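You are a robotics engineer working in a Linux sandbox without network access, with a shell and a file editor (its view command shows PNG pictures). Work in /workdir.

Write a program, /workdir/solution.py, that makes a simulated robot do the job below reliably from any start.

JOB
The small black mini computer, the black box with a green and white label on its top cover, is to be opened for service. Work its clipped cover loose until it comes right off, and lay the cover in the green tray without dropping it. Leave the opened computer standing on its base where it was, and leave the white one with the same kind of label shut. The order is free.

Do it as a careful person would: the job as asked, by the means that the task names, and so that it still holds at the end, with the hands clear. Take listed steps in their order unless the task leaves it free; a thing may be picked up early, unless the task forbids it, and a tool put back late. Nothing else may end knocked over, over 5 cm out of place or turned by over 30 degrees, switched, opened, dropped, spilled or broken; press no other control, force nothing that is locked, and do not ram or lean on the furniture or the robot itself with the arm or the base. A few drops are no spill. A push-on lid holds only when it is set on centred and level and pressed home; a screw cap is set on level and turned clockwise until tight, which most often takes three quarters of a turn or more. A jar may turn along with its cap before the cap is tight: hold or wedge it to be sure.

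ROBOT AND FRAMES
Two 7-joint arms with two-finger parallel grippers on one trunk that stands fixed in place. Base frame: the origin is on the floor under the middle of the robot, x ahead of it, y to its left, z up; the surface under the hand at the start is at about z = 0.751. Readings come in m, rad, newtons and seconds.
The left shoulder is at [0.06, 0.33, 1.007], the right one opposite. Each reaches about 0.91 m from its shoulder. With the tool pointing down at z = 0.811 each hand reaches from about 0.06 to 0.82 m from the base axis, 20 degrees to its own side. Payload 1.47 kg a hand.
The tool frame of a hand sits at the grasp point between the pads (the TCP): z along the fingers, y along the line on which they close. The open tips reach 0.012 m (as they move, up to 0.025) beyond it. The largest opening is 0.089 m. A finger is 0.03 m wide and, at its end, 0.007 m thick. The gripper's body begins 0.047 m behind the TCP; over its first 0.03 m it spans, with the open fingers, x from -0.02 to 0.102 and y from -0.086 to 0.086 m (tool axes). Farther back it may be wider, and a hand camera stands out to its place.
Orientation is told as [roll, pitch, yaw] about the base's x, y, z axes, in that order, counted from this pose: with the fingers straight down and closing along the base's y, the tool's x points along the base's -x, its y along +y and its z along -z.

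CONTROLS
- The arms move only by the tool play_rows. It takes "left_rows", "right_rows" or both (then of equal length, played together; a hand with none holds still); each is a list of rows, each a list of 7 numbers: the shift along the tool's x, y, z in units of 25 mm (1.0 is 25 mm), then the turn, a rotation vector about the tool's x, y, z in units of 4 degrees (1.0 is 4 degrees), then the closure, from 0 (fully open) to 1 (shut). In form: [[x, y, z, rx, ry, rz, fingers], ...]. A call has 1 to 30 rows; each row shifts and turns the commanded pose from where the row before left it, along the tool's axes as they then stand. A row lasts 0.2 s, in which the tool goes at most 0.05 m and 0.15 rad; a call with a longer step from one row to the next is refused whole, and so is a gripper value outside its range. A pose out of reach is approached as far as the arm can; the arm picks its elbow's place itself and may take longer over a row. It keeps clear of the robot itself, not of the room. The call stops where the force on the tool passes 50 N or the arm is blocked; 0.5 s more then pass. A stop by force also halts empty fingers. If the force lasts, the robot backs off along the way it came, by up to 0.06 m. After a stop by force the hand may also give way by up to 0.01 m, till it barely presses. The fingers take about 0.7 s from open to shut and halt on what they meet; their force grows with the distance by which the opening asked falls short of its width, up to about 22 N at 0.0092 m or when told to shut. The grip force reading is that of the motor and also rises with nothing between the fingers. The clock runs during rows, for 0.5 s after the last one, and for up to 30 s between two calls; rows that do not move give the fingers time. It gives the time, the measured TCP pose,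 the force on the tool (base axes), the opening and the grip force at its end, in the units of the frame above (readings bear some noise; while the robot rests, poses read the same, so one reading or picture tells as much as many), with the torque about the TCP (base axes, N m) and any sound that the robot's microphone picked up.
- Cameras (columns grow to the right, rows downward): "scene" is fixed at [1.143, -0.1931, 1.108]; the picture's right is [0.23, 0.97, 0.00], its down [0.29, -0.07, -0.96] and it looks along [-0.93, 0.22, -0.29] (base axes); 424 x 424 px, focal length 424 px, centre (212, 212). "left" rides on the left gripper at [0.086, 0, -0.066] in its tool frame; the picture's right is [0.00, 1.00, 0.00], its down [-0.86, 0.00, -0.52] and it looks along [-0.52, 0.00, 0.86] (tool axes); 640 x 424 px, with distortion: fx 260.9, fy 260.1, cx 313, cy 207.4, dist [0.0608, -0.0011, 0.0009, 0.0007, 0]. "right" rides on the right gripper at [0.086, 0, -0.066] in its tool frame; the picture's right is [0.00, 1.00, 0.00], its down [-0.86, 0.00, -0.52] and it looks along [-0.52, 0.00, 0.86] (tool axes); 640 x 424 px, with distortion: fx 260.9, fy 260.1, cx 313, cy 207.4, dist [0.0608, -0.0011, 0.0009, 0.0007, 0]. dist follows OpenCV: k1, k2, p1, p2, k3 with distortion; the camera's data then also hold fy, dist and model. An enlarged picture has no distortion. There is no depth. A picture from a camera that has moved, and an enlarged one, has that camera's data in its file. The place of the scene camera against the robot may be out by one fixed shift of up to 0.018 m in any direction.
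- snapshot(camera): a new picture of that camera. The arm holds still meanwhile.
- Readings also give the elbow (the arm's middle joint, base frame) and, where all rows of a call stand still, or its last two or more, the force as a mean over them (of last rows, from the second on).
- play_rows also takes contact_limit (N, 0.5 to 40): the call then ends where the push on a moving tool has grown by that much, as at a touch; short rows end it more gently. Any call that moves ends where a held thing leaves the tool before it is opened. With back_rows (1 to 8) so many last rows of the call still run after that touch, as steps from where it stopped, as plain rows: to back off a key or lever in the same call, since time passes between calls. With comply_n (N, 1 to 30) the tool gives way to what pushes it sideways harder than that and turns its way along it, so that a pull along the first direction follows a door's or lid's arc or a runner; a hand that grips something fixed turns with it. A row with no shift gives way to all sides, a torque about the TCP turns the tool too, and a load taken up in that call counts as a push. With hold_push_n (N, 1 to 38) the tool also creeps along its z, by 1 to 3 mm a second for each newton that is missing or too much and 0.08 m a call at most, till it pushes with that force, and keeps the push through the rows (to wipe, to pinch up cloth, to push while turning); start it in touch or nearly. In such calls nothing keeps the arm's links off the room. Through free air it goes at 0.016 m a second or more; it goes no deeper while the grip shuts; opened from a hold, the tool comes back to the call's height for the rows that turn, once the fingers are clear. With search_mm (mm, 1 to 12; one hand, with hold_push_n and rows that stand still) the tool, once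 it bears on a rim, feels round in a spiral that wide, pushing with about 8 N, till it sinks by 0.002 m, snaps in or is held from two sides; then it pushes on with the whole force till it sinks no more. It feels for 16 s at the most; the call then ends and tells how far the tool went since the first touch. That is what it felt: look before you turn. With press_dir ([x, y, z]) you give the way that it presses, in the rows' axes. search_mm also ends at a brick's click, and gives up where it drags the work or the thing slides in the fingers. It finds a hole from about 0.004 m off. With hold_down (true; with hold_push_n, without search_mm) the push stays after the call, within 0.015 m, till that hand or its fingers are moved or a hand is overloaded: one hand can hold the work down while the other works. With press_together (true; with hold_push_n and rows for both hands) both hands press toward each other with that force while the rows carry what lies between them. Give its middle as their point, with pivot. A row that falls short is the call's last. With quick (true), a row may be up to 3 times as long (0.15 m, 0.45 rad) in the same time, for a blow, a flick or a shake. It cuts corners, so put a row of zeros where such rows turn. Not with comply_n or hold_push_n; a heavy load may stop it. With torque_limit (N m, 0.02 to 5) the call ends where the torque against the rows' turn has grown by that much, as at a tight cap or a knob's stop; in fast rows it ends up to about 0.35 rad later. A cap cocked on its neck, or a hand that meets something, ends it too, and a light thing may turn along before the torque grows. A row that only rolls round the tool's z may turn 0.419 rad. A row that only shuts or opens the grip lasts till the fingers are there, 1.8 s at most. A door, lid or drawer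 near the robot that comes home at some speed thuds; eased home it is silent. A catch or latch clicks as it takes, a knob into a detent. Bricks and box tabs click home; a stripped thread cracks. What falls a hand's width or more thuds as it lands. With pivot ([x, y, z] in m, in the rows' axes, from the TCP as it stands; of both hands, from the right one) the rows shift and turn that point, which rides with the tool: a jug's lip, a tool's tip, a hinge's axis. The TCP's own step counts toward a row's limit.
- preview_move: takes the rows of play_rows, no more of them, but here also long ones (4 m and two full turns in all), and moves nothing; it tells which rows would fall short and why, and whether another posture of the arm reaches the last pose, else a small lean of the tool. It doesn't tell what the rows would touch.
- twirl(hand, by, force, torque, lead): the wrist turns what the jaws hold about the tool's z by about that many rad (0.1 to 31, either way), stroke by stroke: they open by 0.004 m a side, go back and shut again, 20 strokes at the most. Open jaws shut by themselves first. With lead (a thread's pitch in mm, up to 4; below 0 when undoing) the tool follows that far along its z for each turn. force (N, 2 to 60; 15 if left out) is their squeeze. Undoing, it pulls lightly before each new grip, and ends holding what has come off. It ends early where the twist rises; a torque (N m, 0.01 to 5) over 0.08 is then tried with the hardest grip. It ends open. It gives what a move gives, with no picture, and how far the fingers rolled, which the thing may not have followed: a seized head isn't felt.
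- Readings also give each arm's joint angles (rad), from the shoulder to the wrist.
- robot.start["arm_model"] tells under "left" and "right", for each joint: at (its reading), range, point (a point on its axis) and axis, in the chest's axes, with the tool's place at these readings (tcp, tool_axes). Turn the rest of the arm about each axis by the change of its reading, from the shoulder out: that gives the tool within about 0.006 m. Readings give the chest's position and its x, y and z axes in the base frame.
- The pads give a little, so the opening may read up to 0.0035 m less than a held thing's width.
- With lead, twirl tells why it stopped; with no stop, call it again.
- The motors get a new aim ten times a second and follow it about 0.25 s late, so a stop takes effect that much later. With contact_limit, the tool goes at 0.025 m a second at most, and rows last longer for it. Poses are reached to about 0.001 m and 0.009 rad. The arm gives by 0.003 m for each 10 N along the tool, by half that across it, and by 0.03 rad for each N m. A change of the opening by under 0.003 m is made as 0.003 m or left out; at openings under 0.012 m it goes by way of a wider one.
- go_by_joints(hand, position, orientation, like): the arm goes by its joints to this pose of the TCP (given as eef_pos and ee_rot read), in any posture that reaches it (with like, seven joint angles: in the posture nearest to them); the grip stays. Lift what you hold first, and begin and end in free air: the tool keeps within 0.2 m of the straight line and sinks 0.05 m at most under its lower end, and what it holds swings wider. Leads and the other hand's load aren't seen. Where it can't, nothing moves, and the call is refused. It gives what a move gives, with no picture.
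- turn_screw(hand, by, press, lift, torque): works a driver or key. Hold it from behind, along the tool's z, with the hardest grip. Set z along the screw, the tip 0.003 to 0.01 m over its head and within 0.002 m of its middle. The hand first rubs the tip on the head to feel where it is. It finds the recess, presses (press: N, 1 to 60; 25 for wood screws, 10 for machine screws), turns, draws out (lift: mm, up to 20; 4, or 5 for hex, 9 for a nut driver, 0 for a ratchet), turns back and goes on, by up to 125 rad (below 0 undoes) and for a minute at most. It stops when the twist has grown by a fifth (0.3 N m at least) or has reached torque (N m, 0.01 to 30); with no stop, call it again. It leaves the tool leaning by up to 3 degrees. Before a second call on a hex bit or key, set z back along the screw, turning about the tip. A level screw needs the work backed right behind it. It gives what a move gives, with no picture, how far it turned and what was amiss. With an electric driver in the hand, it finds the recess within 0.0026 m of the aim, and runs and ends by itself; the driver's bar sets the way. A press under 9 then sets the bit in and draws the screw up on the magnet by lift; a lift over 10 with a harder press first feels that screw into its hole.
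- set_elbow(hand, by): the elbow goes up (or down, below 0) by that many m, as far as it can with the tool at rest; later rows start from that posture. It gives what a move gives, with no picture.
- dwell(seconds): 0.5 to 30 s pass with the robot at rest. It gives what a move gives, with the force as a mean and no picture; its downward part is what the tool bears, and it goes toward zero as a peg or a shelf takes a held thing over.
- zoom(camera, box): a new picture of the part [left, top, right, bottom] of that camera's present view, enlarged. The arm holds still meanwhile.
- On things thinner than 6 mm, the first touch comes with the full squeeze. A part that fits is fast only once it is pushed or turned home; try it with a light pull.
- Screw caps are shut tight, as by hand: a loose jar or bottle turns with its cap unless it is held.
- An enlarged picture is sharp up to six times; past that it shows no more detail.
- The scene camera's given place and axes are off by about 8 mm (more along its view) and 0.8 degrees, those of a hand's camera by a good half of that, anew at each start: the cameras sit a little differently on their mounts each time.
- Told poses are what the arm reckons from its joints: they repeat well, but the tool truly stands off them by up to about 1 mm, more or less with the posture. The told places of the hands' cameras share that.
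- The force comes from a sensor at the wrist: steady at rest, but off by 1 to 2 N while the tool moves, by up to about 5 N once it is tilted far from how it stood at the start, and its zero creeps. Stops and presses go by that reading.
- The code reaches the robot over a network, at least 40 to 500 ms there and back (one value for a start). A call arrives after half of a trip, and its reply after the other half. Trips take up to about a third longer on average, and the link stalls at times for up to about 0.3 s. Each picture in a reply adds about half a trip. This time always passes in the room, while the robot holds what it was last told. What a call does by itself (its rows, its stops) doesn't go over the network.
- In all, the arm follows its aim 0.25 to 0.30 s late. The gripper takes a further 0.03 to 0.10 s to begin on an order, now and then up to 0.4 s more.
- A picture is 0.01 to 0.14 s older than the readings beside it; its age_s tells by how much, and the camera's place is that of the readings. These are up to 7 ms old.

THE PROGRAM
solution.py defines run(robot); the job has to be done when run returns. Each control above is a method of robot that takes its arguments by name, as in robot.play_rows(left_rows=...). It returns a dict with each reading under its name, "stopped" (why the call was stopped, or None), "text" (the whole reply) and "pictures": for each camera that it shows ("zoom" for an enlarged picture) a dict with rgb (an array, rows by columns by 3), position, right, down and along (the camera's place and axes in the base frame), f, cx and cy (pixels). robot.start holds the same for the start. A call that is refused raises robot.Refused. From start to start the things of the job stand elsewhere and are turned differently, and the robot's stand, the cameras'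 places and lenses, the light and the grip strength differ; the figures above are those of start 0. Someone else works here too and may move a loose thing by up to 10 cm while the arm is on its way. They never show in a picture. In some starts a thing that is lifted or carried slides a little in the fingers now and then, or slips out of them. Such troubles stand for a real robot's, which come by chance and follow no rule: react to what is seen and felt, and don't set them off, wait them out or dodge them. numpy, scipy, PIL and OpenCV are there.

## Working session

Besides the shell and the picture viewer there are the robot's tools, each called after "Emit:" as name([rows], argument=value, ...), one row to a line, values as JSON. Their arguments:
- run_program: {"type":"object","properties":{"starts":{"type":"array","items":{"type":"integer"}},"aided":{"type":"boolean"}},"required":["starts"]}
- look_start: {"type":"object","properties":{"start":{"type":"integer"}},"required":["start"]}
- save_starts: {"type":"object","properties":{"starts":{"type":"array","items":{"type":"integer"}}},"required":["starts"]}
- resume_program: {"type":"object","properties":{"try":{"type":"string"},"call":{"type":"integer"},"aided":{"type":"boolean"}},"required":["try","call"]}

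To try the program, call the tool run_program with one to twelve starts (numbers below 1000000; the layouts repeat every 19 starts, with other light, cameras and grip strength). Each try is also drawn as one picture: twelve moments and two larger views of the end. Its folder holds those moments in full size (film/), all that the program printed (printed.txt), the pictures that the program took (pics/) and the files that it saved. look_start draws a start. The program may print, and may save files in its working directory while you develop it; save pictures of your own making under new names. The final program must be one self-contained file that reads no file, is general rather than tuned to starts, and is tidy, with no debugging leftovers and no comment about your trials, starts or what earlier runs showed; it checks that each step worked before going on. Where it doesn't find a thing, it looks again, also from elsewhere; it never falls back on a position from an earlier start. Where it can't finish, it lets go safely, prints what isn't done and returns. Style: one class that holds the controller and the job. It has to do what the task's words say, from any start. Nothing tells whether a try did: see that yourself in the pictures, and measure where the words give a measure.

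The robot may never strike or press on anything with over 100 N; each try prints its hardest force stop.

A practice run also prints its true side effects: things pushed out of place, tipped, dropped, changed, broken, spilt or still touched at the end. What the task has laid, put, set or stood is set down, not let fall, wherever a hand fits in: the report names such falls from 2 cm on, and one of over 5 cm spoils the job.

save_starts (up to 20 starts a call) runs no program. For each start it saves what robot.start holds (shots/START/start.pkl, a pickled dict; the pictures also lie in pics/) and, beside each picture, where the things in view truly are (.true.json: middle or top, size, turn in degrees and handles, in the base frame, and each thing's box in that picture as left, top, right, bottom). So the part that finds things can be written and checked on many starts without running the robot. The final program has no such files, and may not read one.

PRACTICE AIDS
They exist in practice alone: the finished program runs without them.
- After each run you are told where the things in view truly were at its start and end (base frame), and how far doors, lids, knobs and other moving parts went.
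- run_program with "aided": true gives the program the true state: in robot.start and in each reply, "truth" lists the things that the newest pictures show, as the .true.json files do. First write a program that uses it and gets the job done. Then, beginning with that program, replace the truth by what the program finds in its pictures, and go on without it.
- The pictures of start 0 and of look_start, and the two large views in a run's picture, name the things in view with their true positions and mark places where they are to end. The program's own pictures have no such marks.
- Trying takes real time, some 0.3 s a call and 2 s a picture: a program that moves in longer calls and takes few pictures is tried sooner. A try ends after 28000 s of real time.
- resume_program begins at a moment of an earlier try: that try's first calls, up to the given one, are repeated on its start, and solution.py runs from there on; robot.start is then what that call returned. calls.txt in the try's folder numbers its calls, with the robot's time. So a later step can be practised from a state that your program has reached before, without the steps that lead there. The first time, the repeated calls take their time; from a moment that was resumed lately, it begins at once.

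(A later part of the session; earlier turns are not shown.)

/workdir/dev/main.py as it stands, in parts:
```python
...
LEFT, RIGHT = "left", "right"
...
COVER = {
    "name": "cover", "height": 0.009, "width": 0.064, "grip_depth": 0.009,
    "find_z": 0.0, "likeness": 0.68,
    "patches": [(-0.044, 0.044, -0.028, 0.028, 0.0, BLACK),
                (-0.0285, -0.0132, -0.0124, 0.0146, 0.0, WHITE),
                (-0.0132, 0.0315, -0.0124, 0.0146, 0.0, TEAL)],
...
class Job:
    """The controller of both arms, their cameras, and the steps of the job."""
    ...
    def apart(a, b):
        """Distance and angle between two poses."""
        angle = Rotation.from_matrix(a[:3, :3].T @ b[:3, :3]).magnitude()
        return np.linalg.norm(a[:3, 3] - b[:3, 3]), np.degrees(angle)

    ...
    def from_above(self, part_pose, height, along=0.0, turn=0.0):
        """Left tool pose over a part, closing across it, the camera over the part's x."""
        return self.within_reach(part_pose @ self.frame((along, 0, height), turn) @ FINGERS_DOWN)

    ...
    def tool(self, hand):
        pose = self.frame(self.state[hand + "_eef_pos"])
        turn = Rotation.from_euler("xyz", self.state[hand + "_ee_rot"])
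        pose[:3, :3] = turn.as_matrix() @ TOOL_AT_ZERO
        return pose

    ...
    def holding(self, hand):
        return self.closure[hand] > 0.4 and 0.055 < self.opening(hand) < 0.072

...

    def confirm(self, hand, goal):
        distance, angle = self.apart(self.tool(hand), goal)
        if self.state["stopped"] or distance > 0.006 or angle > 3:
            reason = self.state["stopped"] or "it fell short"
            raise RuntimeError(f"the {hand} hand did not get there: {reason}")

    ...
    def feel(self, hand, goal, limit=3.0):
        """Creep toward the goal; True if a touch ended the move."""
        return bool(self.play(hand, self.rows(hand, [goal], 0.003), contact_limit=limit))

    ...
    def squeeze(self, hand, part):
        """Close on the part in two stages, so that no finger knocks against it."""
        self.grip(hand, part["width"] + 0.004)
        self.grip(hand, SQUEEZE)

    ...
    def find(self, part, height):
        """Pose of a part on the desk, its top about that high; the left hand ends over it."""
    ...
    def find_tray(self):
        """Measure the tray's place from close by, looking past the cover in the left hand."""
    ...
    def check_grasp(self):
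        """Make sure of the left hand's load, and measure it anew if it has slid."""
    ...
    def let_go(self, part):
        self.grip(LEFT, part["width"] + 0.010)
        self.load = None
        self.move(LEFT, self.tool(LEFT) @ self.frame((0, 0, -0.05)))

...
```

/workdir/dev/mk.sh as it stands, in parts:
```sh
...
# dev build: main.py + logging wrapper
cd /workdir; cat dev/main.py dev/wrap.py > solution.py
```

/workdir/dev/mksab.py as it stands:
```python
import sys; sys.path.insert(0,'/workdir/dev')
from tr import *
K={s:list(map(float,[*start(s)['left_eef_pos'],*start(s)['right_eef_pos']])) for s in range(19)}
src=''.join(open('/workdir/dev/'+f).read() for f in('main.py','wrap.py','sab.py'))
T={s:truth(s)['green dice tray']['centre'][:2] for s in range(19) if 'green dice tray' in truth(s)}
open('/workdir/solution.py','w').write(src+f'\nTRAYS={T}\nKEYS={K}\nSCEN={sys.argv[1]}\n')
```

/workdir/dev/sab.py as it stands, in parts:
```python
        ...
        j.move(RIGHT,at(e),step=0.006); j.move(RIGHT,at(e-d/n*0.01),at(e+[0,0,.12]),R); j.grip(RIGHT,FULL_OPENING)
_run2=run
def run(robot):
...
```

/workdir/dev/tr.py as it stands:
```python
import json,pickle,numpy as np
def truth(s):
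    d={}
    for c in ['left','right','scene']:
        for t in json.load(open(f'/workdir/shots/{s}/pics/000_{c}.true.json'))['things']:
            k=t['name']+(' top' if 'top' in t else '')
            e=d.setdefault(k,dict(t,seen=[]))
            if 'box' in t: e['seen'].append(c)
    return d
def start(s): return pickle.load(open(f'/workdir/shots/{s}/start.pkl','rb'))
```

```bash
cd /workdir && python3 - <<'E'
p='dev/main.py'; s=open(p).read()
def rep(a,b):
    global s
    assert s.count(a)==1,(s.count(a),a)
    s=s.replace(a,b)
rep('''    def confirm(self, hand, goal):
        distance, angle''','''    def confirm(self, hand, goal):
        """Make sure that the hand has arrived, giving a lagging arm a moment more."""
        if not self.state["stopped"] and self.apart(self.tool(hand), goal)[0] > 0.003:
            self.state = self.robot.dwell(seconds=0.5)
        distance, angle''')
open(p,'w').write(s)
E
sed -n '1,100p' dev/main.py; echo ......; sed -n '/# -* motion/,$p' dev/main.py
```

```text
"""Open the black mini computer and lay its cover in the green tray.

The computer is too light to stay put under a pull, and too low for a finger to
take its base alone on the desk. So the left hand lifts it by the cover, the
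right hand clamps the base from the side, and the left hand pulls the cover off,
lays it in the tray, takes the base over and sets it back in its place.

Poses are 4 x 4 matrices in the base frame. A part's frame lies in the middle of
its top, with x toward the ports and z up. Lengths are in m, angles in degrees.
"""
from itertools import chain

import cv2
import numpy as np
from numpy.lib.stride_tricks import sliding_window_view
from scipy.optimize import least_squares
from scipy.spatial.transform import Rotation

LEFT, RIGHT = "left", "right"
SHOULDER = {LEFT: np.array([0.06, 0.33, 1.007]), RIGHT: np.array([0.06, -0.33, 1.007])}
TOOL_AT_ZERO = np.diag([-1.0, 1.0, -1.0])                # tool axes at roll, pitch, yaw 0
FINGERS_DOWN = np.diag([1.0, -1.0, -1.0, 1.0])           # camera toward x
FINGERS_LEVEL = np.array([[0, 0, 1, 0], [0, -1, 0, 0], [1, 0, 0, 0], [0, 0, 0, 1]], float)
FULL_OPENING = 0.089
FINGER_HALF_WIDTH = 0.015
SQUEEZE = 0.044             # opening asked for a firm grip on either part
SHUT_REACH = 0.025          # of the fingertips beyond the TCP, when shut
GRIP_REACH = 0.020          # the same, with a part between them
ARM_LENGTH = 0.695          # from the shoulder to the wrist
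HAND_LENGTH = 0.25          # from the wrist to the TCP
TOP_POSTURE = [0.3, 0.1, 0.0, 1.7, 0.0, 1.3, 0.3]        # left arm, camera on the far side
SIDE_POSTURE = [0.0, 0.6, -0.2, 2.0, 2.5, 1.3, -2.7]     # right arm, wrist above a level hand

DESK_GUESS = 0.751
BOX_HEIGHT = 0.027          # computer with its cover
HALF_LENGTH = 0.047
TRAY_SIDE, TRAY_HEIGHT, TRAY_FLOOR = 0.150, 0.028, 0.002

# A part's look: patches (x0, x1, y0, y1, z, colour) to find it by, and rectangles
# (x0, x1, y0, y1, z, colour weights, sides) whose edges give its exact pose.
BLACK, WHITE, TEAL = (60, 60, 58), (215, 215, 200), (60, 135, 110)
BOARD, METAL = (40, 105, 65), (190, 190, 185)
RED_PLANE, TEAL_PLANE = (1, 0, 0), (-1.6, 2, 0)
COVER = {
    "name": "cover", "height": 0.009, "width": 0.064, "grip_depth": 0.009,
    "find_z": 0.0, "likeness": 0.68,
    "patches": [(-0.044, 0.044, -0.028, 0.028, 0.0, BLACK),
                (-0.0285, -0.0132, -0.0124, 0.0146, 0.0, WHITE),
                (-0.0132, 0.0315, -0.0124, 0.0146, 0.0, TEAL)],
    "edges": [(-0.0285, -0.0132, -0.0124, 0.0146, 0.0, RED_PLANE, "xXyY"),
              (-0.0132, 0.0315, -0.0124, 0.0146, 0.0, TEAL_PLANE, "XyY")],
}
BASE = {
    "name": "base", "height": 0.022, "width": 0.062, "grip_depth": 0.012,
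    "find_z": -0.010, "likeness": 0.50,
    "patches": [(-0.046, 0.024, -0.031, 0.031, 0.0, BLACK),
                (-0.041, 0.034, -0.020, 0.026, -0.014, BOARD),
                (0.0035, 0.0135, -0.0052, 0.0098, -0.013, BLACK),
                (0.0243, 0.040, 0.005, 0.0203, -0.0015, METAL),
                (0.0286, 0.037, -0.0197, -0.0047, -0.0065, METAL),
                (-0.0158, -0.0008, -0.0052, 0.0098, -0.012, METAL),
                (-0.0372, -0.0254, -0.0165, -0.0045, -0.013, METAL)],
    "edges": [(0.0243, 0.040, 0.005, 0.0203, -0.0015, RED_PLANE, "xy"),
              (0.0286, 0.038, -0.0197, -0.0047, -0.0065, RED_PLANE, "xyY"),
              (-0.0158, -0.0008, -0.0052, 0.0098, -0.012, RED_PLANE, "xXyY"),
              (-0.0372, -0.0254, -0.0165, -0.0045, -0.013, RED_PLANE, "xXyY")],
}

CLAMP_DROP = 0.012          # of the right fingers' upper edge under the cover's top
CLAMP_SETBACK = 0.022       # of the right TCP from the computer's middle
CLAMP_SKEW = 25.0           # between the right hand and its arm's plane
STANDBY = 0.11              # how far the right hand draws back from the clamp
ARMS_APART = 0.22           # the least berth between the left hand and the right arm's plane
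WORK_HEIGHT = 0.127         # of the cover's top over the desk, while both hands work
CARRY_HEIGHT = 0.16         # of the left TCP, on the way to the tray
TRAVEL_HEIGHT = 0.31        # over the desk, clear of tall things
LOOK_HEIGHT = 0.06          # of the TCP over a part, for a close look
VANTAGES = [(0.50, 0.20), (0.45, -0.05), (0.62, 0.15), (0.50, 0.45), (0.35, 0.15)]
SHARED_REACH = (0.55, 0.10), (0.68, 0.22)       # corners of the area where the hands can meet
ATTEMPTS = 6                # at each step


class Job:
    """The controller of both arms, their cameras, and the steps of the job."""

    def __init__(self, robot):
        self.robot = robot
        self.state = robot.start
        self.closure = {LEFT: 0.0, RIGHT: 0.0}
        self.camera_shift = np.zeros(3)     # left camera's mounting error, tool axes
        self.desk = DESK_GUESS
        self.home = None                    # where the closed computer stood
        self.station = None                 # where the two hands meet
        self.tray = None                    # middle of the tray, x and y
        self.last_seen = {}                 # pose of each part, by name
        self.load = None                    # the part in the left hand
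        self.grasp = None                   # its pose in the left tool frame
        self.misses = 0                     # grips in a row that lifted nothing

    # ---------------------------------------------------------------- geometry
......
    # ------------------------------------------------------------------ motion

    def tool(self, hand):
        pose = self.frame(self.state[hand + "_eef_pos"])
        turn = Rotation.from_euler("xyz", self.state[hand + "_ee_rot"])
        pose[:3, :3] = turn.as_matrix() @ TOOL_AT_ZERO
        return pose

    def opening(self, hand):
        return self.state[hand + "_grip_width"]

    def holding(self, hand):
        return self.closure[hand] > 0.4 and 0.055 < self.opening(hand) < 0.072

    def rows(self, hand, goals, step):
        rows, now = [], self.tool(hand)
        for goal in goals:
            for pose in self.line(now, goal, step):
                change = np.linalg.inv(now) @ pose
                turn = Rotation.from_matrix(change[:3, :3]).as_rotvec(degrees=True)
                rows.append(np.r_[change[:3, 3] / 0.025, turn / 4, self.closure[hand]].tolist())
                now = pose
        return rows

    def play(self, hand, rows, **options):
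        """Play the rows; tell why they were stopped, or None."""
        for first in range(0, len(rows), 30):
            options[hand + "_rows"] = rows[first:first + 30]
            self.state = self.robot.play_rows(**options)
            if self.state["stopped"]:
                break
        return self.state["stopped"]

    def confirm(self, hand, goal):
        """Make sure that the hand has arrived, giving a lagging arm a moment more."""
        if not self.state["stopped"] and self.apart(self.tool(hand), goal)[0] > 0.003:
            self.state = self.robot.dwell(seconds=0.5)
        distance, angle = self.apart(self.tool(hand), goal)
        if self.state["stopped"] or distance > 0.006 or angle > 3:
            reason = self.state["stopped"] or "it fell short"
            raise RuntimeError(f"the {hand} hand did not get there: {reason}")

    def move(self, hand, *goals, step=0.04):
        self.play(hand, self.rows(hand, goals, step))
        self.confirm(hand, goals[-1])

    def feel(self, hand, goal, limit=3.0):
        """Creep toward the goal; True if a touch ended the move."""
        return bool(self.play(hand, self.rows(hand, [goal], 0.003), contact_limit=limit))

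    def jump(self, hand, goal, angles, posture):
        self.state = self.robot.go_by_joints(hand=hand, position=goal[:3, 3].tolist(), like=posture,
                                             orientation=np.radians(angles).tolist())
        self.confirm(hand, goal)

    def grip(self, hand, opening):
        self.closure[hand] = float(np.clip(1 - opening / FULL_OPENING, 0, 1))
        self.play(hand, [[0] * 6 + [self.closure[hand]]] * 2)

    def squeeze(self, hand, part):
        """Close on the part in two stages, so that no finger knocks against it."""
        self.grip(hand, part["width"] + 0.004)
        self.grip(hand, SQUEEZE)

    def at_least(self, pose, height):
        """The pose, raised if need be to that height over the desk."""
        return self.raised(pose, max(0.0, self.desk + height - pose[2, 3]))

    def route(self, goal, height):
        """Poses that take the left hand up, across at that height over the desk, and down."""
        corners = [self.at_least(pose, height) for pose in (self.tool(LEFT), goal)]
        return [*map(self.within_reach, corners), goal]

    def swung(self):
        """Angle by which the right hand stands aside from the station."""
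        return -self.bearing(self.station[:3, :3].T @ self.tool(RIGHT)[:3, 2])

    def swing_right(self, angle):
        """Draw the right hand back to standby and swing it to that angle beside the station."""
        angles = np.linspace(self.swung(), angle, int(abs(self.swung() - angle) / 3) + 2)
        self.move(RIGHT, *[self.from_side(STANDBY, swing) for swing in angles], step=0.03)

    def clear_right(self, angle):
        """Have the right hand at standby, at least that far aside."""
        angle = max(angle, self.swung())
        if self.apart(self.tool(RIGHT), self.from_side(STANDBY, angle))[0] > 0.015:
            self.swing_right(angle)

    def travel(self, goal, height):
        """Take the left hand to the goal, across at that height; a level right hand makes way."""
        route = self.route(goal, height)
        if self.tilt(self.tool(RIGHT)) > 80:
            target = goal[:2, 3] - SHOULDER[RIGHT][:2]
            wrist = self.apply(self.from_side(STANDBY), (0, 0, -HAND_LENGTH)) - SHOULDER[RIGHT]
            berth = np.degrees(np.arcsin(min(1.0, ARMS_APART / np.linalg.norm(target))))
            for extra in (0, 8, 16, 24):
                self.clear_right(self.bearing(wrist) - self.bearing(target) + berth + extra)
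                preview = self.robot.preview_move(left_rows=self.rows(LEFT, route, 1.0)[:30])
                if "other arm" not in preview["text"]:
                    break
        self.move(LEFT, *route)

    # ----------------------------------------------------------------- finding

    def survey(self):
        """Pictures from one vantage after another, each with the place that it looks down on."""
        for x, y in VANTAGES:
            heading = self.bearing((x, y) - SHOULDER[LEFT][:2])
            view = self.frame((x, y, self.desk + TRAVEL_HEIGHT), heading, -20)
            goal = self.from_above(view, 0.0)
            self.play(LEFT, self.rows(LEFT, self.route(goal, TRAVEL_HEIGHT), 0.04))
            yield self.look(LEFT), (x + 0.05, y)

    def close_look(self, part, guess):
        """Hover over the part, following it if it lies elsewhere; its pose, or None."""
        for _ in range(4):
            over = self.at_least(self.facing(self.levelled(guess), 15), BOX_HEIGHT)
            goal = self.from_above(over, LOOK_HEIGHT)
            far = self.apart(self.tool(LEFT), goal)[0] > 0.12
            self.travel(goal, TRAVEL_HEIGHT if far else 0.0)
            pose = self.locate(self.look(LEFT), part, guess, 0.12)
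            if pose is None:
                return None
            distance, angle = self.apart(self.levelled(pose), self.levelled(guess))
            if distance < 0.015 and angle < 10:
                return pose
            guess = pose
        return None

    def find(self, part, height):
        """Pose of a part on the desk, its top about that high; the left hand ends over it."""
        last = self.last_seen.get(part["name"])
        if last is not None:
            last = self.raised(self.levelled(last), self.desk + height - last[2, 3])
        sightings = (self.spot(picture, part, at, height) for picture, at in self.survey())
        for guess in chain([last], sightings):
            pose = None if guess is None else self.close_look(part, guess)
            if pose is not None:
                return pose
        raise RuntimeError(f"the {part['name']} is nowhere to be seen")

    def calibrate(self, cover):
        """Learn the left camera's mounting error and the desk's height from the closed computer."""
        over = self.facing(self.levelled(cover), 15)
        factors, places = [], []
        for turn in (80, -80, 0):
            self.move(LEFT, self.from_above(over, LOOK_HEIGHT, turn=turn))
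            cover = self.locate(self.look(LEFT), COVER, cover, 0.03)
            if cover is None:
                raise RuntimeError("the cover went out of sight")
            factors.extend(np.c_[np.eye(2), -self.tool(LEFT)[:2, :2]])
            places.extend(cover[:2, 3])
        solution = np.linalg.lstsq(factors, places, rcond=None)[0]
        if np.abs(factors @ solution - places).max() > 0.002:
            raise RuntimeError("the views of the cover disagree")
        self.camera_shift[:2] += solution[2:]

        over[:3, 3] = *solution[:2], cover[2, 3]
        self.grip(LEFT, 0.0)
        self.move(LEFT, self.from_above(over, SHUT_REACH + 0.02))
        touched = self.feel(LEFT, self.from_above(over, SHUT_REACH - 0.02))
        top = self.tool(LEFT)[2, 3] - SHUT_REACH
        self.move(LEFT, self.from_above(over, LOOK_HEIGHT))
        self.grip(LEFT, FULL_OPENING)
        if not touched:
            raise RuntimeError("the cover was not felt where it was seen")
        self.camera_shift[2] += cover[2, 3] - top
        self.desk = top - BOX_HEIGHT

    def find_tray(self):
        """Measure the tray's place from close by, looking past the cover in the left hand."""
        sightings = (self.locate_tray(picture, LEFT, at, 0.3) for picture, at in self.survey())
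        for guess in chain([self.tray], sightings):
            for _ in range(3):
                if guess is None:
                    break
                self.tray = guess
                self.travel(self.from_above(self.in_tray(), CARRY_HEIGHT, -0.035), CARRY_HEIGHT)
                guess = self.locate_tray(self.look(LEFT), LEFT, self.tray, 0.12)
                if guess is not None and np.linalg.norm(guess - self.tray) < 0.025:
                    self.tray = guess
                    return
        raise RuntimeError("the tray is nowhere to be seen")

    def in_tray(self):
        """The cover's pose in the middle of the tray, in line with the left arm."""
        heading = self.bearing(self.tray - SHOULDER[LEFT][:2])
        return self.frame((*self.tray, self.desk + TRAY_FLOOR + COVER["height"]), heading)

    # ---------------------------------------------------------------- handling

    def take(self, part, pose, along=0.0):
        """Grip the part across its sides with the left hand, which hovers over it."""
        self.grip(LEFT, part["width"] + 0.012)
        pose = pose if self.tilt(pose) > 4 else self.levelled(pose)
        over, height = self.facing(pose, 15), GRIP_REACH - part["grip_depth"]
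        self.move(LEFT, self.from_above(self.at_least(over, BOX_HEIGHT), height + 0.032, along))
        if not self.feel(LEFT, self.from_above(over, height, along), 4.0):
            self.squeeze(LEFT, part)
        if not self.holding(LEFT):
            self.let_go(part)
            self.misses += 1
            raise RuntimeError(f"the fingers missed the {part['name']}")
        self.load, self.grasp = part, self.in_fingers(pose)
        self.check_grasp()

    def in_fingers(self, pose):
        """A held part's pose in the left tool frame, centred and squared by the pads."""
        seen = FINGERS_DOWN @ np.linalg.inv(self.tool(LEFT)) @ pose
        pitch = np.degrees(np.arctan2(seen[0, 2], seen[2, 2]))
        squared = self.frame((seen[0, 3], 0, seen[2, 3]), pitch=pitch)
        return FINGERS_DOWN @ squared @ self.frame(yaw=180 * (seen[0, 0] < 0))

    def check_grasp(self):
        """Make sure of the left hand's load, and measure it anew if it has slid."""
        if not self.holding(LEFT):
            raise RuntimeError(f"the {self.load['name']} has slipped out of the hand")
        pose = self.locate(self.look(LEFT), self.load, self.tool(LEFT) @ self.grasp, 0.03)
        if pose is not None:
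            distance, angle = self.apart(self.in_fingers(pose), self.grasp)
            if distance > 0.004 or angle > 3:
                self.grasp = self.in_fingers(pose)

    def carrying(self, part_pose):
        """Left tool pose that puts the load at this pose, the camera over its x."""
        return part_pose @ np.linalg.inv(self.facing(self.grasp, 0))

    def let_go(self, part):
        self.grip(LEFT, part["width"] + 0.010)
        self.load = None
        self.move(LEFT, self.tool(LEFT) @ self.frame((0, 0, -0.05)))

    def set_down(self, place, clearance):
        """Lower the load until it stands at place, feeling the last stretch, and let go."""
        part = self.load
        for height in (clearance + 0.03, clearance):
            self.check_grasp()
            goal = self.within_reach(self.carrying(place))
            resting = goal @ self.grasp
            sag = HALF_LENGTH * np.sin(np.radians(self.tilt(resting)))
            goal = self.raised(goal, place[2, 3] - resting[2, 3] + sag)
            across = self.tool(LEFT)[2, 3] - self.desk
            self.move(LEFT, *self.route(self.raised(goal, height), across))
        touched = self.feel(LEFT, self.raised(goal, -0.012))
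        if not self.holding(LEFT):
            raise RuntimeError(f"the {part['name']} has slipped out of the hand")
        if not touched or self.tool(LEFT)[2, 3] > goal[2, 3] + 0.008:
            self.move(LEFT, self.raised(goal, clearance + 0.03))
            raise RuntimeError(f"the {part['name']} did not come down on its place")
        self.last_seen[part["name"]] = place
        self.let_go(part)

    def set_home(self, pose):
        self.home = self.levelled(pose)
        place = np.clip(pose[:2, 3], *SHARED_REACH)
        heading = self.bearing(place - SHOULDER[RIGHT][:2]) + CLAMP_SKEW
        self.station = self.frame((*place, self.desk + WORK_HEIGHT), heading)

    def lift(self):
        """Raise the load to working height, the first stretch with a limit on the pull."""
        part = self.load
        if self.feel(LEFT, self.at_least(self.tool(LEFT), 0.06), 15.0):
            self.let_go(part)
            self.misses += 1
            raise RuntimeError(f"the {part['name']} did not come up with the hand")
        self.misses = 0
        self.move(LEFT, self.at_least(self.tool(LEFT), WORK_HEIGHT + 0.011), step=0.015)

    def grip_place(self, span):
        """Where to take a part along its length: in the middle, or after a miss near an end."""
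        return (0.0, -span, span)[self.misses % 3]

    def pick_up(self, part):
        """Find a part that lies loose on the desk, and lift it."""
        self.clear_right(35)
        self.take(part, self.find(part, part["height"]), self.grip_place(0.03))
        self.lift()

    def clamp(self):
        """Hold the computer at the station and close the right hand on its base."""
        self.grip(RIGHT, FULL_OPENING)
        self.move(LEFT, *self.route(self.carrying(self.station), 0.0))
        self.swing_right(0)
        self.check_grasp()
        self.move(LEFT, self.carrying(self.station))
        self.move(RIGHT, self.from_side(0.045))
        if self.feel(RIGHT, self.from_side(), 5.0):
            self.swing_right(0)
            raise RuntimeError("the right hand met something on its way to the base")
        self.squeeze(RIGHT, BASE)

    def look_at_clamp(self, part):
        """Bring the right hand's load to the station; the part's pose there, or None."""
        expected = self.raised(self.station, BASE["height"] - BOX_HEIGHT if part is BASE else 0.0)
        goal = self.from_above(self.station, LOOK_HEIGHT)
        self.move(LEFT, *self.route(goal, WORK_HEIGHT + LOOK_HEIGHT))
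        if self.apart(self.tool(RIGHT), self.from_side())[0] > 0.01:
            self.swing_right(0)
            self.move(RIGHT, self.from_side(), step=0.02)
        return self.locate(self.look(LEFT), part, expected, 0.04)

    # ------------------------------------------------------------------- steps

    def get_ready(self):
        """Find the computer and bring both arms into their working postures."""
        if self.home is None:
            for hand in (LEFT, RIGHT):
                picture = self.look(hand)
                self.spot(picture, COVER, (0.55, 0.1), BOX_HEIGHT)
                tray = self.locate_tray(picture, hand, (0.55, 0.0), 0.4)
                self.tray = self.tray if tray is None else tray
            for hand in (LEFT, RIGHT):
                self.move(hand, self.at_least(self.tool(hand), TRAVEL_HEIGHT))
            self.jump(LEFT, self.at_rest(), (0, 0, 180), TOP_POSTURE)
        cover = self.find(COVER, BOX_HEIGHT)
        self.set_home(cover)
        self.calibrate(cover)
        self.set_home(cover)
        aside = self.raised(self.from_side(STANDBY, 25), 0.10)
        self.jump(RIGHT, aside, (0, 90, self.bearing(aside[:3, 2]) + 180), SIDE_POSTURE)

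    def take_cover_off(self):
        if not self.holding(RIGHT):
            if not self.holding(LEFT):
                self.clear_right(25)
                cover = self.find(COVER, BOX_HEIGHT)
                if self.grasp is None:
                    self.set_home(cover)
                self.take(COVER, cover, self.grip_place(0.018))
            self.lift()
            self.clamp()
            if not self.holding(RIGHT):
                return      # no base under the cover: they have come apart already
        elif not self.holding(LEFT):
            cover = self.look_at_clamp(COVER)
            if cover is None:
                if self.look_at_clamp(BASE) is None:
                    raise RuntimeError("the right hand's load is not recognised")
                return      # the cover is off already
            self.take(COVER, cover)
        self.move(LEFT, self.raised(self.tool(LEFT), 0.022), step=0.002)
        self.check_grasp()
        if not self.holding(RIGHT):
            raise RuntimeError("the base has slipped out of the right hand")
        self.move(LEFT, self.raised(self.tool(LEFT), 0.02))

    def lay_cover(self):
        if not self.holding(LEFT):
            self.pick_up(COVER)
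        self.find_tray()
        self.set_down(self.in_tray(), TRAY_HEIGHT + 0.008)
        cover = self.find(COVER, COVER["height"])
        if self.apart(cover, self.in_tray())[0] > 0.04 or self.tilt(cover) > 8:
            raise RuntimeError("the cover does not lie flat in the tray")

    def set_base_back(self):
        if self.holding(RIGHT):
            if not self.holding(LEFT):
                base = self.look_at_clamp(BASE)
                if base is None:
                    raise RuntimeError("the base is not seen in the right hand")
                clamp = self.apply(np.linalg.inv(self.facing(base, 15)), self.tool(RIGHT)[:3, 3])
                self.take(BASE, base, clamp[0] + GRIP_REACH + FINGER_HALF_WIDTH + 0.005)
            self.grip(RIGHT, FULL_OPENING)
        elif not self.holding(LEFT):
            self.pick_up(BASE)
        self.clear_right(25)
        place = self.raised(self.home, BASE["height"] - BOX_HEIGHT)
        self.set_down(place @ self.frame(yaw=180 * (self.grasp[0, 0] < 0)), 0.022)
        distance, angle = self.apart(self.find(BASE, BASE["height"]), place)
        if distance > 0.015 or angle > 10:
            raise RuntimeError("the computer does not stand where it stood")

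    def empty_hand(self, hand):
        """If the hand still holds something, set it down on the spot, feeling for the desk."""
        if self.holding(hand):
            self.feel(hand, self.raised(self.tool(hand), self.desk - self.tool(hand)[2, 3]))
            self.grip(hand, self.opening(hand) + 0.010)
            self.move(hand, self.raised(self.tool(hand), 0.06))

    def clear_hands(self):
        for hand in (LEFT, RIGHT):
            self.empty_hand(hand)
        self.travel(self.at_rest(), TRAVEL_HEIGHT)
        self.move(RIGHT, self.at_least(self.tool(RIGHT), 0.20))

    def attempt(self, step, *arguments):
        """Try a step until it works, each time from the state that the last try left."""
        for _ in range(ATTEMPTS):
            try:
                self.state = self.robot.dwell(seconds=0.5)
                step(*arguments)
                return True
            except (RuntimeError, self.robot.Refused) as trouble:
                print(f"Trouble in {step.__name__}: {trouble}")
        return False

    def run(self):
        opened = self.attempt(self.get_ready) and self.attempt(self.take_cover_off)
        laid = opened and self.attempt(self.lay_cover)
        back = opened and self.attempt(self.empty_hand, LEFT) and self.attempt(self.set_base_back)
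        clear = self.attempt(self.clear_hands)
        for done, task in ((opened, "take the cover off"), (laid, "lay the cover in the tray"),
                           (back, "set the opened computer back"), (clear, "clear the hands")):
            print("Done:" if done else "Not done:", task)


def run(robot):
    Job(robot).run()
```

```bash
cd /workdir && python3 - <<'E'
p='dev/main.py'; s=open(p).read()
def rep(a,b):
    global s
    assert s.count(a)==1,(s.count(a),a)
    s=s.replace(a,b)
rep('''        self.misses = 0                     # grips in a row that lifted nothing
''','''        self.hindered = 0                   # grips in a row that something was in the way of
''')
rep('''        if not self.feel(LEFT, self.from_above(over, height, along), 4.0):
            self.squeeze(LEFT, part)
        if not self.holding(LEFT):
            self.let_go(part)
            self.misses += 1
''','''        if self.feel(LEFT, self.from_above(over, height, along), 4.0):
            self.hindered += 1
        else:
            self.squeeze(LEFT, part)
        if not self.holding(LEFT):
            self.let_go(part)
''')
s=s.replace("self.misses","self.hindered")
rep('''"""Where to take a part along its length: in the middle, or after a miss near an end."""''',
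    '''"""Where to take a part along its length: in the middle, or if hindered near an end."""''')
rep('''            if not self.holding(RIGHT):
                return      # no base''','''            if not self.holding(RIGHT):
                self.check_grasp()
                return      # no base''')
rep('''        cover = self.find(COVER, COVER["height"])
        if self.apart(cover''','''        cover = self.find(COVER, COVER["height"])
        self.find_tray()
        if self.apart(cover''')
rep('''"""Measure the tray's place from close by, looking past the cover in the left hand."""''',
    '''"""Measure the tray's place from close by, looking past any load in the left hand."""''')
open(p,'w').write(s)
p='dev/sab.py'; s=open(p).read()
rep('''_run2=run''','''    if sc[0]=='hindered':
        tco=Job.take_cover_off
        def h(self):
            if not done[0]: self.hindered=sc[1]
            done[0]=True; return tco(self)
        Job.take_cover_off=h
    if sc[0]=='stale':
        ft=Job.find_tray
        def g(self):
            ft(self)
            if not done[0]: self.tray=self.tray+sc[1]
            done[0]=True
        Job.find_tray=g
_run2=run''')
open(p,'w').write(s)
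E
awk 'length>100{print FILENAME": "FNR": "length}' dev/main.py
python3 dev/mksab.py "{13:('hindered',1),14:('hindered',2),9:('stale',(0.03,0.14)),16:('stale',(0.0,0.07)),3:('moved',0.09,0.0,0)}" && tail -1 solution.py
```

```text
SCEN={13:('hindered',1),14:('hindered',2),9:('stale',(0.03,0.14)),16:('stale',(0.0,0.07)),3:('moved',0.09,0.0,0)}
```

Emit:
run_program(starts=[13,14,9,16,3], aided=true)

```text
start 13: the program ran to its end; ended at 149 s after 92 calls; force stops 0; side effects: none; picture: runs/022_start13/film.png
truly, at the start (base frame, m): black mini computer middle [0.683, 0.169, 0.762], turned 0.0 degrees; black computer lid middle [0.683, 0.169, 0.774], turned 0.0 degrees; green dice tray top [0.521, -0.159, 0.753], turned 164.0 degrees; water can cap middle [0.523, 0.401, 0.926], turned 21.0 degrees; water can middle [0.523, 0.401, 0.841], turned 21.0 degrees; small heat-tinted plate middle [0.577, 0.226, 0.753], turned -30.0 degrees; blued backup plate middle [0.594, 0.265, 0.753], turned 8.0 degrees; square blank backup plate middle [0.592, 0.306, 0.753], turned 8.0 degrees; bare miner board fan middle [0.643, 0.263, 0.779], turned to 0.0 degrees (shut 0.0, open 360.0); green dice tray middle [0.521, -0.159, 0.765], turned 74.0 degrees; bare miner board middle [0.664, 0.263, 0.769], turned 13.0 degrees; green stick miner middle [0.604, 0.161, 0.759], turned 0.0 degrees; black server memory card middle [0.64, 0.169, 0.755], turned -90.0 degrees; white chip card middle [0.638, 0.352, 0.751], turned 9.0 degrees; red server memory card middle [0.588, 0.074, 0.755], turned -87.0 degrees; white computer lid middle [0.63, 0.077, 0.774], turned 3.0 degrees
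truly, at the end (base frame, m): black mini computer middle [0.681, 0.169, 0.762], turned 0.0 degrees; black computer lid middle [0.517, -0.156, 0.757], turned -46.0 degrees; green dice tray top [0.521, -0.159, 0.753], turned 164.0 degrees; bench dust brush middle [0.665, -0.2, 0.766], turned 90.0 degrees; spare washer middle [0.729, -0.234, 0.754], turned 51.0 degrees; spare washer middle [0.76, -0.234, 0.754], turned 68.0 degrees; yellow washer tray middle [0.76, -0.25, 0.757], turned 0.0 degrees; spare washer middle [0.729, -0.266, 0.754], turned 0.0 degrees; spare backup plate middle [0.736, -0.159, 0.755], turned 0.0 degrees; spare washer middle [0.791, -0.234, 0.754], turned 85.0 degrees; spare backup plate middle [0.784, -0.159, 0.755], turned 2.0 degrees; grey plate tray middle [0.76, -0.135, 0.757], turned 0.0 degrees; spare backup plate middle [0.736, -0.111, 0.755], turned 4.0 degrees; automatic centre punch middle [0.867, -0.195, 0.758], turned 0.0 degrees; steel punching block middle [0.87, -0.12, 0.761], turned 0.0 degrees; centre punch tip middle [0.927, -0.195, 0.758], slid to -0.0 (shut 0.0, open 0.012)
truly, parts that move: bare miner board fan turns from 0 (shut) to 360 (open) degrees: 0 at the start, 0 to 0 on the way, 0 at the end; cased miner fan turns from 0 (shut) to 360 (open) degrees: 0 at the start, 0 to 0 on the way, 0 at the end; miner board reset button slides from 0 (shut) to 0 (open) mm: -0 at the start, -0 to -0 on the way, -0 at the end; miner board page button slides from 0 (shut) to 0 (open) mm: -0 at the start, -0 to -0 on the way, -0 at the end; node power button slides from 0 (shut) to 1 (open) mm: -0 at the start, -0 to -0 on the way, -0 at the end; centre punch tip slides from 0 (shut) to 12 (open) mm: -0 at the start, -0 to -0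 on the way, -0 at the end
scenario 13 ('hindered', 1)
Done: take the cover off
Done: lay the cover in the tray
Done: set the opened computer back
Done: clear the hands

start 14: the program ran to its end; ended at 163 s after 103 calls; force stops 0; side effects: none; picture: runs/022_start14/film.png
truly, at the start (base frame, m): black mini computer middle [0.632, 0.12, 0.762], turned 0.0 degrees; black computer lid middle [0.632, 0.12, 0.774], turned 0.0 degrees; green dice tray top [0.466, -0.231, 0.753], turned -173.0 degrees; water can cap middle [0.472, 0.351, 0.926], turned 21.0 degrees; water can middle [0.472, 0.351, 0.841], turned 21.0 degrees; bare miner board fan middle [0.593, 0.213, 0.779], turned to 0.0 degrees (shut 0.0, open 360.0); bench dust brush middle [0.615, -0.25, 0.766], turned 90.0 degrees; blued backup plate middle [0.544, 0.216, 0.753], turned 8.0 degrees; small heat-tinted plate middle [0.527, 0.176, 0.753], turned -30.0 degrees; square blank backup plate middle [0.542, 0.256, 0.753], turned 8.0 degrees; bare miner board middle [0.614, 0.213, 0.769], turned 13.0 degrees; green dice tray middle [0.466, -0.231, 0.765], turned 97.0 degrees; green stick miner middle [0.554, 0.111, 0.759], turned 0.0 degrees; white chip card middle [0.588, 0.302, 0.751], turned 9.0 degrees; black server memory card middle [0.59, 0.12, 0.755], turned -90.0 degrees; spare backup plate middle [0.686, -0.209, 0.755], turned 0.0 degrees
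truly, at the end (base frame, m): black mini computer middle [0.631, 0.119, 0.762], turned -1.0 degrees; black computer lid middle [0.466, -0.233, 0.757], turned -54.0 degrees; green dice tray top [0.466, -0.231, 0.753], turned -173.0 degrees; bench dust brush middle [0.615, -0.25, 0.766], turned 90.0 degrees; spare backup plate middle [0.686, -0.209, 0.755], turned 0.0 degrees; yellow washer tray middle [0.71, -0.3, 0.757], turned 0.0 degrees; spare backup plate middle [0.734, -0.209, 0.755], turned 2.0 degrees; grey plate tray middle [0.71, -0.185, 0.757], turned 0.0 degrees; spare backup plate middle [0.686, -0.161, 0.755], turned 4.0 degrees; spare washer middle [0.741, -0.284, 0.754], turned 85.0 degrees; automatic centre punch middle [0.817, -0.245, 0.758], turned 0.0 degrees; steel punching block middle [0.82, -0.17, 0.761], turned 0.0 degrees; water can middle [0.472, 0.351, 0.841], turned 21.0 degrees; green dice tray middle [0.466, -0.231, 0.765], turned 97.0 degrees; centre punch tip middle [0.877, -0.245, 0.758], slid to -0.0 (shut 0.0, open 0.012); bare miner board fan middle [0.593, 0.213, 0.779], turned to 0.0 degrees (shut 0.0, open 360.0)
truly, parts that move: bare miner board fan turns from 0 (shut) to 360 (open) degrees: 0 at the start, 0 to 0 on the way, 0 at the end; cased miner fan turns from 0 (shut) to 360 (open) degrees: 0 at the start, 0 to 0 on the way, 0 at the end; node power button slides from 0 (shut) to 1 (open) mm: -0 at the start, -0 to -0 on the way, -0 at the end; miner board reset button slides from 0 (shut) to 0 (open) mm: -0 at the start, -0 to -0 on the way, -0 at the end; miner board page button slides from 0 (shut) to 0 (open) mm: -0 at the start, -0 to -0 on the way, -0 at the end; centre punch tip slides from 0 (shut) to 12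 (open) mm: -0 at the start, -0 to -0 on the way, -0 at the end
scenario 14 ('hindered', 2)
Trouble in lay_cover: the cover did not come down on its place
Done: take the cover off
Done: lay the cover in the tray
Done: set the opened computer back
Done: clear the hands

start 9: the program ran to its end; ended at 173 s after 105 calls; force stops 0; side effects: none; picture: runs/022_start9/film.png
truly, at the start (base frame, m): black mini computer middle [0.632, 0.12, 0.762], turned 0.0 degrees; black computer lid middle [0.632, 0.12, 0.774], turned 0.0 degrees; green dice tray top [0.477, -0.24, 0.753], turned 121.0 degrees; water can cap middle [0.472, 0.351, 0.926], turned 21.0 degrees; water can middle [0.472, 0.351, 0.841], turned 21.0 degrees; small heat-tinted plate middle [0.527, 0.176, 0.753], turned -30.0 degrees; green dice tray middle [0.477, -0.24, 0.765], turned 31.0 degrees; blued backup plate middle [0.544, 0.216, 0.753], turned 8.0 degrees; square blank backup plate middle [0.542, 0.256, 0.753], turned 8.0 degrees; bare miner board fan middle [0.593, 0.213, 0.779], turned to 0.0 degrees (shut 0.0, open 360.0); bare miner board middle [0.614, 0.213, 0.769], turned 13.0 degrees; green stick miner middle [0.554, 0.111, 0.759], turned 0.0 degrees; white chip card middle [0.588, 0.302, 0.751], turned 9.0 degrees; white computer lid middle [0.58, 0.027, 0.774], turned 3.0 degrees; bench dust brush middle [0.615, -0.25, 0.766], turned 90.0 degrees; white mini computer middle [0.58, 0.027, 0.762], turned 3.0 degrees
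truly, at the end (base frame, m): black mini computer middle [0.631, 0.12, 0.762], turned -1.0 degrees; black computer lid middle [0.475, -0.238, 0.757], turned -54.0 degrees; green dice tray top [0.478, -0.241, 0.753], turned 121.0 degrees; bench dust brush middle [0.615, -0.25, 0.766], turned 90.0 degrees; spare backup plate middle [0.686, -0.209, 0.755], turned 0.0 degrees; spare washer middle [0.679, -0.284, 0.754], turned 51.0 degrees; spare washer middle [0.71, -0.284, 0.754], turned 68.0 degrees; yellow washer tray middle [0.71, -0.3, 0.757], turned 0.0 degrees; spare washer middle [0.679, -0.316, 0.754], turned 0.0 degrees; spare backup plate middle [0.734, -0.209, 0.755], turned 2.0 degrees; grey plate tray middle [0.71, -0.185, 0.757], turned 0.0 degrees; spare washer middle [0.71, -0.316, 0.754], turned 17.0 degrees; spare washer middle [0.741, -0.284, 0.754], turned 85.0 degrees; spare backup plate middle [0.686, -0.161, 0.755], turned 4.0 degrees; spare washer middle [0.741, -0.316, 0.754], turned 34.0 degrees; automatic centre punch middle [0.817, -0.245, 0.758], turned 0.0 degrees
truly, parts that move: bare miner board fan turns from 0 (shut) to 360 (open) degrees: 0 at the start, 0 to 0 on the way, 0 at the end; cased miner fan turns from 0 (shut) to 360 (open) degrees: 0 at the start, 0 to 0 on the way, 0 at the end; miner board reset button slides from 0 (shut) to 0 (open) mm: -0 at the start, -0 to -0 on the way, -0 at the end; miner board page button slides from 0 (shut) to 0 (open) mm: -0 at the start, -0 to -0 on the way, -0 at the end; node power button slides from 0 (shut) to 1 (open) mm: -0 at the start, -0 to -0 on the way, -0 at the end
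scenario 9 ('stale', (0.03, 0.14))
Trouble in lay_cover: the cover did not come down on its place
Done: take the cover off
Done: lay the cover in the tray
Done: set the opened computer back
Done: clear the hands

start 16: the program ran to its end; ended at 202 s after 106 calls; force stops 0; side effects: none; picture: runs/022_start16/film.png
truly, at the start (base frame, m): black mini computer middle [0.682, 0.17, 0.762], turned 0.0 degrees; black computer lid middle [0.682, 0.17, 0.774], turned 0.0 degrees; green dice tray top [0.534, -0.242, 0.753], turned 55.0 degrees; water can cap middle [0.522, 0.401, 0.926], turned 21.0 degrees; green dice tray middle [0.534, -0.242, 0.765], turned -35.0 degrees; power supply switch middle [0.577, 0.72, 0.801], slid to 0.0 (shut 0.0, open 0.012); bench power supply middle [0.545, 0.735, 0.773], turned 0.0 degrees; water can middle [0.522, 0.401, 0.841], turned 21.0 degrees; bench dust brush middle [0.665, -0.2, 0.766], turned 90.0 degrees; spare washer middle [0.729, -0.234, 0.754], turned 51.0 degrees; spare washer middle [0.729, -0.266, 0.754], turned 0.0 degrees; spare backup plate middle [0.736, -0.159, 0.755], turned 0.0 degrees; bench power supply cord middle [0.574, 0.904, 0.764]
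truly, at the end (base frame, m): black mini computer middle [0.681, 0.17, 0.762], turned 0.0 degrees; black computer lid middle [0.535, -0.242, 0.757], turned -50.0 degrees; green dice tray top [0.534, -0.242, 0.753], turned 55.0 degrees; bench dust brush middle [0.665, -0.2, 0.766], turned 90.0 degrees; spare washer middle [0.76, -0.234, 0.754], turned 68.0 degrees; yellow washer tray middle [0.76, -0.25, 0.757], turned 0.0 degrees; spare washer middle [0.729, -0.266, 0.754], turned 0.0 degrees; spare washer middle [0.76, -0.266, 0.754], turned 17.0 degrees; spare backup plate middle [0.736, -0.159, 0.755], turned 0.0 degrees; spare washer middle [0.791, -0.234, 0.754], turned 85.0 degrees; spare washer middle [0.791, -0.266, 0.754], turned 34.0 degrees; spare backup plate middle [0.784, -0.159, 0.755], turned 2.0 degrees; grey plate tray middle [0.76, -0.135, 0.757], turned 0.0 degrees; spare backup plate middle [0.736, -0.111, 0.755], turned 4.0 degrees; automatic centre punch middle [0.867, -0.195, 0.758], turned 0.0 degrees; water can cap middle [0.522, 0.401, 0.926], turned 21.0 degrees
truly, parts that move: power supply switch slides from 0 (shut) to 12 (open) mm: 0 at the start, 0 to 0 on the way, 0 at the end; bare miner board fan turns from 0 (shut) to 360 (open) degrees: 0 at the start, 0 to 0 on the way, 0 at the end; cased miner fan turns from 0 (shut) to 360 (open) degrees: 0 at the start, 0 to 0 on the way, 0 at the end; miner board reset button slides from 0 (shut) to 0 (open) mm: -0 at the start, -0 to -0 on the way, -0 at the end; miner board page button slides from 0 (shut) to 0 (open) mm: -0 at the start, -0 to -0 on the way, -0 at the end; node power button slides from 0 (shut) to 1 (open) mm: -0 at the start, -0 to -0 on the way, -0 at the end
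scenario 16 ('stale', (0.0, 0.07))
Trouble in lay_cover: the cover did not come down on its place
Done: take the cover off
Done: lay the cover in the tray
Done: set the opened computer back
Done: clear the hands

start 3: the program ran to its end; ended at 255 s after 126 calls; force stops 0; side effects: black computer was pushed out of place; picture: runs/022_start3/film.png
truly, at the start (base frame, m): black mini computer middle [0.683, 0.219, 0.762], turned 0.0 degrees; black computer lid middle [0.683, 0.219, 0.774], turned 0.0 degrees; green dice tray top [0.53, -0.148, 0.753], turned -136.0 degrees; water can cap middle [0.523, 0.451, 0.926], turned 21.0 degrees; green dice tray middle [0.53, -0.148, 0.765], turned 134.0 degrees; water can middle [0.523, 0.451, 0.841], turned 21.0 degrees; bench dust brush middle [0.665, -0.15, 0.766], turned 90.0 degrees; small heat-tinted plate middle [0.577, 0.276, 0.753], turned -30.0 degrees; green stick miner middle [0.604, 0.211, 0.759], turned 0.0 degrees; white computer lid middle [0.63, 0.127, 0.774], turned 3.0 degrees; blued backup plate middle [0.594, 0.315, 0.753], turned 8.0 degrees; bare miner board fan middle [0.643, 0.313, 0.779], turned to 0.0 degrees (shut 0.0, open 360.0); square blank backup plate middle [0.592, 0.356, 0.753], turned 8.0 degrees; white mini computer middle [0.63, 0.127, 0.762], turned 3.0 degrees; bare miner board middle [0.664, 0.313, 0.769], turned 13.0 degrees; spare backup plate middle [0.736, -0.109, 0.755], turned 0.0 degrees
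truly, at the end (base frame, m): black mini computer middle [0.783, 0.22, 0.763], turned 2.0 degrees; black computer lid middle [0.528, -0.147, 0.757], turned -46.0 degrees; green dice tray top [0.53, -0.148, 0.753], turned -136.0 degrees; yellow washer tray middle [0.76, -0.2, 0.757], turned 0.0 degrees; spare washer middle [0.791, -0.184, 0.754], turned 85.0 degrees; spare washer middle [0.76, -0.216, 0.754], turned 17.0 degrees; spare washer middle [0.791, -0.216, 0.754], turned 34.0 degrees; bench dust brush middle [0.665, -0.15, 0.766], turned 90.0 degrees; spare backup plate middle [0.736, -0.109, 0.755], turned 0.0 degrees; spare backup plate middle [0.784, -0.109, 0.755], turned 2.0 degrees; grey plate tray middle [0.76, -0.085, 0.757], turned 0.0 degrees; automatic centre punch middle [0.867, -0.145, 0.758], turned 0.0 degrees; spare backup plate middle [0.736, -0.061, 0.755], turned 4.0 degrees; steel punching block middle [0.87, -0.07, 0.761], turned 0.0 degrees; centre punch tip middle [0.927, -0.145, 0.758], slid to -0.0 (shut 0.0, open 0.012); green dice tray middle [0.53, -0.148, 0.765], turned 134.0 degrees
truly, parts that move: bare miner board fan turns from 0 (shut) to 360 (open) degrees: 0 at the start, 0 to 0 on the way, 0 at the end; cased miner fan turns from 0 (shut) to 360 (open) degrees: 0 at the start, 0 to 0 on the way, 0 at the end; miner board reset button slides from 0 (shut) to 0 (open) mm: -0 at the start, -0 to -0 on the way, -0 at the end; miner board page button slides from 0 (shut) to 0 (open) mm: -0 at the start, -0 to -0 on the way, -0 at the end; node power button slides from 0 (shut) to 1 (open) mm: -0 at the start, -0 to -0 on the way, -0 at the end; centre punch tip slides from 0 (shut) to 12 (open) mm: -0 at the start, -0 to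 -0 on the way, -0 at the end
scenario 3 ('moved', 0.09, 0.0, 0)
moved
Done: take the cover off
Done: lay the cover in the tray
Done: set the opened computer back
Done: clear the hands
```

```bash
cd /workdir && sed -n '/> lay_cover/,/> set_base_back/p' runs/022_start14/log.txt | grep -E 'set_down|= grasp|play left|locate_tray' | cut -c1-170 | head -22; echo; echo "nominal touch heights (cover, base):"; for d in runs/019_* runs/020_*; do grep -A14 '> set_down' $d/log.txt | grep -E 'TOUCH|= grasp' | awk '/grasp/{g=$5} /TOUCH/{printf "%.1f(g%.1f t%s) ", ($7-0.751)*1000, g*1000, $9}'; echo; done
```

```text
   play left list19 t=88 <0.4478 -0.1962 0.9203 h-53.8 t0.2> w 0.0636 0.0625 F [-0.2, 0.1, -0.1] 
  locate_tray left [ 0.469 -0.225] 0.1200 -> [ 0.4645 -0.231 ] 
 > set_down <0.4645 -0.2310 0.7610 h-54.2 t0.0> 0.0360
  = grasp <-0.0189 0.0000 0.0113 h0.0 t0.1> seen <-0.0193 0.0000 0.0128 h0.0 t2.1>
  play left list5 t=90 <0.4762 -0.2476 0.8445 h-54.1 t4.3> w 0.0636 0.0625 F [0.0, -0.2, 0.6] 
  = grasp <-0.0189 0.0000 0.0113 h0.0 t0.1> seen <-0.0202 0.0000 0.0142 h0.0 t2.0>
  play left list3 t=93 <0.4752 -0.2455 0.8116 h-54.0 t3.5> w 0.0636 0.0625 F [-0.4, -0.1, -0.1] 
  play left list16 t=96 <0.4756 -0.2461 0.7852 h-54.0 t3.6> w 0.0636 0.0625 F [-0.3, 0.3, -0.3] TOUCH
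  play left list2 t=97 <0.4756 -0.2459 0.8426 h-54.5 t3.8> w 0.0636 0.0625 F [0.1, -0.2, -0.8] 
  !! set_down RuntimeError('the cover did not come down on its place')
   play left list5 t=101 <0.4435 -0.2026 0.9204 h-54.1 t0.2> w 0.0636 0.0625 F [-0.5, 0.3, 0.4] 
  locate_tray left [ 0.4645 -0.231 ] 0.1200 -> [ 0.4645 -0.231 ] 
 > set_down <0.4645 -0.2310 0.7610 h-54.2 t0.0> 0.0360
  = grasp <-0.0189 0.0000 0.0113 h0.0 t0.1> seen <-0.0189 0.0000 0.0126 h0.0 t2.3>
  play left list5 t=103 <0.4755 -0.2464 0.8426 h-54.1 t3.8> w 0.0636 0.0625 F [-0.4, 0.2, -0.2] 
  = grasp <-0.0189 0.0000 0.0113 h0.0 t0.1> seen <-0.0189 0.0000 0.0124 h0.0 t2.4>
  play left list3 t=106 <0.4758 -0.2464 0.8136 h-54.1 t4.3> w 0.0636 0.0625 F [-0.4, 0.3, -0.2] 
  play left list17 t=109 <0.4756 -0.2475 0.7836 h-54.1 t4.0> w 0.0636 0.0625 F [-0.4, 0.2, -0.2] TOUCH
   play left list2 t=111 <0.4762 -0.2467 0.7830 h-54.2 t4.0> w 0.074 0.0625 F [-0.1, 0.3, 0.0] 
   play left list2 t=112 <0.4731 -0.2435 0.8320 h-54.1 t3.8> w 0.074 0.0625 F [0.0, 0.2, -0.6] 
    play left list3 t=115 <0.4645 -0.2307 0.8376 h-54.2 t0.8> w 0.074 0.0625 F [-0.2, -0.1, -0.2] 
   play left list4 t=117 <0.4438 -0.2022 0.9211 h-54.2 t0.2> w 0.074 0.0625 F [-0.2, -0.1, -0.3] 

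nominal touch heights (cover, base):
22.8(g10.7 tt0.5>) 30.4(g7.9 tt0.3>) 
22.5(g11.0 tt0.4>) 31.0(g9.0 tt0.2>) 
22.8(g11.3 tt0.3>) 30.5(g8.1 tt0.5>) 
22.3(g10.2 tt0.1>) 30.3(g8.0 tt0.4>) 
22.4(g11.4 tt0.1>) 29.9(g7.7 tt0.4>) 
22.8(g10.4 tt0.3>) 30.6(g8.7 tt0.1>) 
23.5(g9.9 tt5.4>) 29.9(g7.3 tt0.3>) 
23.0(g10.1 tt0.2>) 30.7(g8.2 tt0.4>) 
24.2(g11.2 tt4.1>) 31.0(g7.7 tt0.2>) 
22.6(g9.9 tt0.2>) 31.4(g8.1 tt0.0>) 
22.0(g11.6 tt0.2>) 28.9(g7.5 tt0.1>) 
22.9(g10.3 tt0.3>) 31.1(g8.6 tt0.2>) 
22.4(g11.3 tt0.3>) 31.7(g8.3 tt0.1>) 
22.3(g10.9 tt0.4>) 28.7(g7.1 tt0.4>) 
21.9(g10.6 tt0.3>) 30.5(g8.0 tt0.2>) 
23.7(g10.3 tt5.1>) 31.0(g8.4 tt0.3>) 
```

```bash
cd /workdir && sed -i 's/self.tool(LEFT)\[2, 3\] > goal\[2, 3\] + 0.008:/self.tool(LEFT)[2, 3] > goal[2, 3] + 0.012:/' dev/main.py && cp dev/main.py solution.py && grep -n 'goal\[2, 3\] + 0.012' solution.py && grep -n -i -E 'open\(|pickle|truth|imwrite|trial|debug|start [0-9]' solution.py; python3 -c "
import solution, ast
print([n.name for n in ast.parse(open('solution.py').read()).body if isinstance(n,(ast.ClassDef,ast.FunctionDef))])
for s in [32,33,34,35,36,37,38,4242,70001,123457,555555,876543]: print(s%19,end=' ')"; wc -l solution.py; md5sum solution.py
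```

```text
602:        if not touched or self.tool(LEFT)[2, 3] > goal[2, 3] + 0.012:
281:            def misses(trial):
282:                inverse = np.linalg.inv(trial)
['Job', 'run']
13 14 15 16 17 18 0 5 5 14 14 16 766 solution.py
6fb1d9f35f29775c6604d64642901143  solution.py
```

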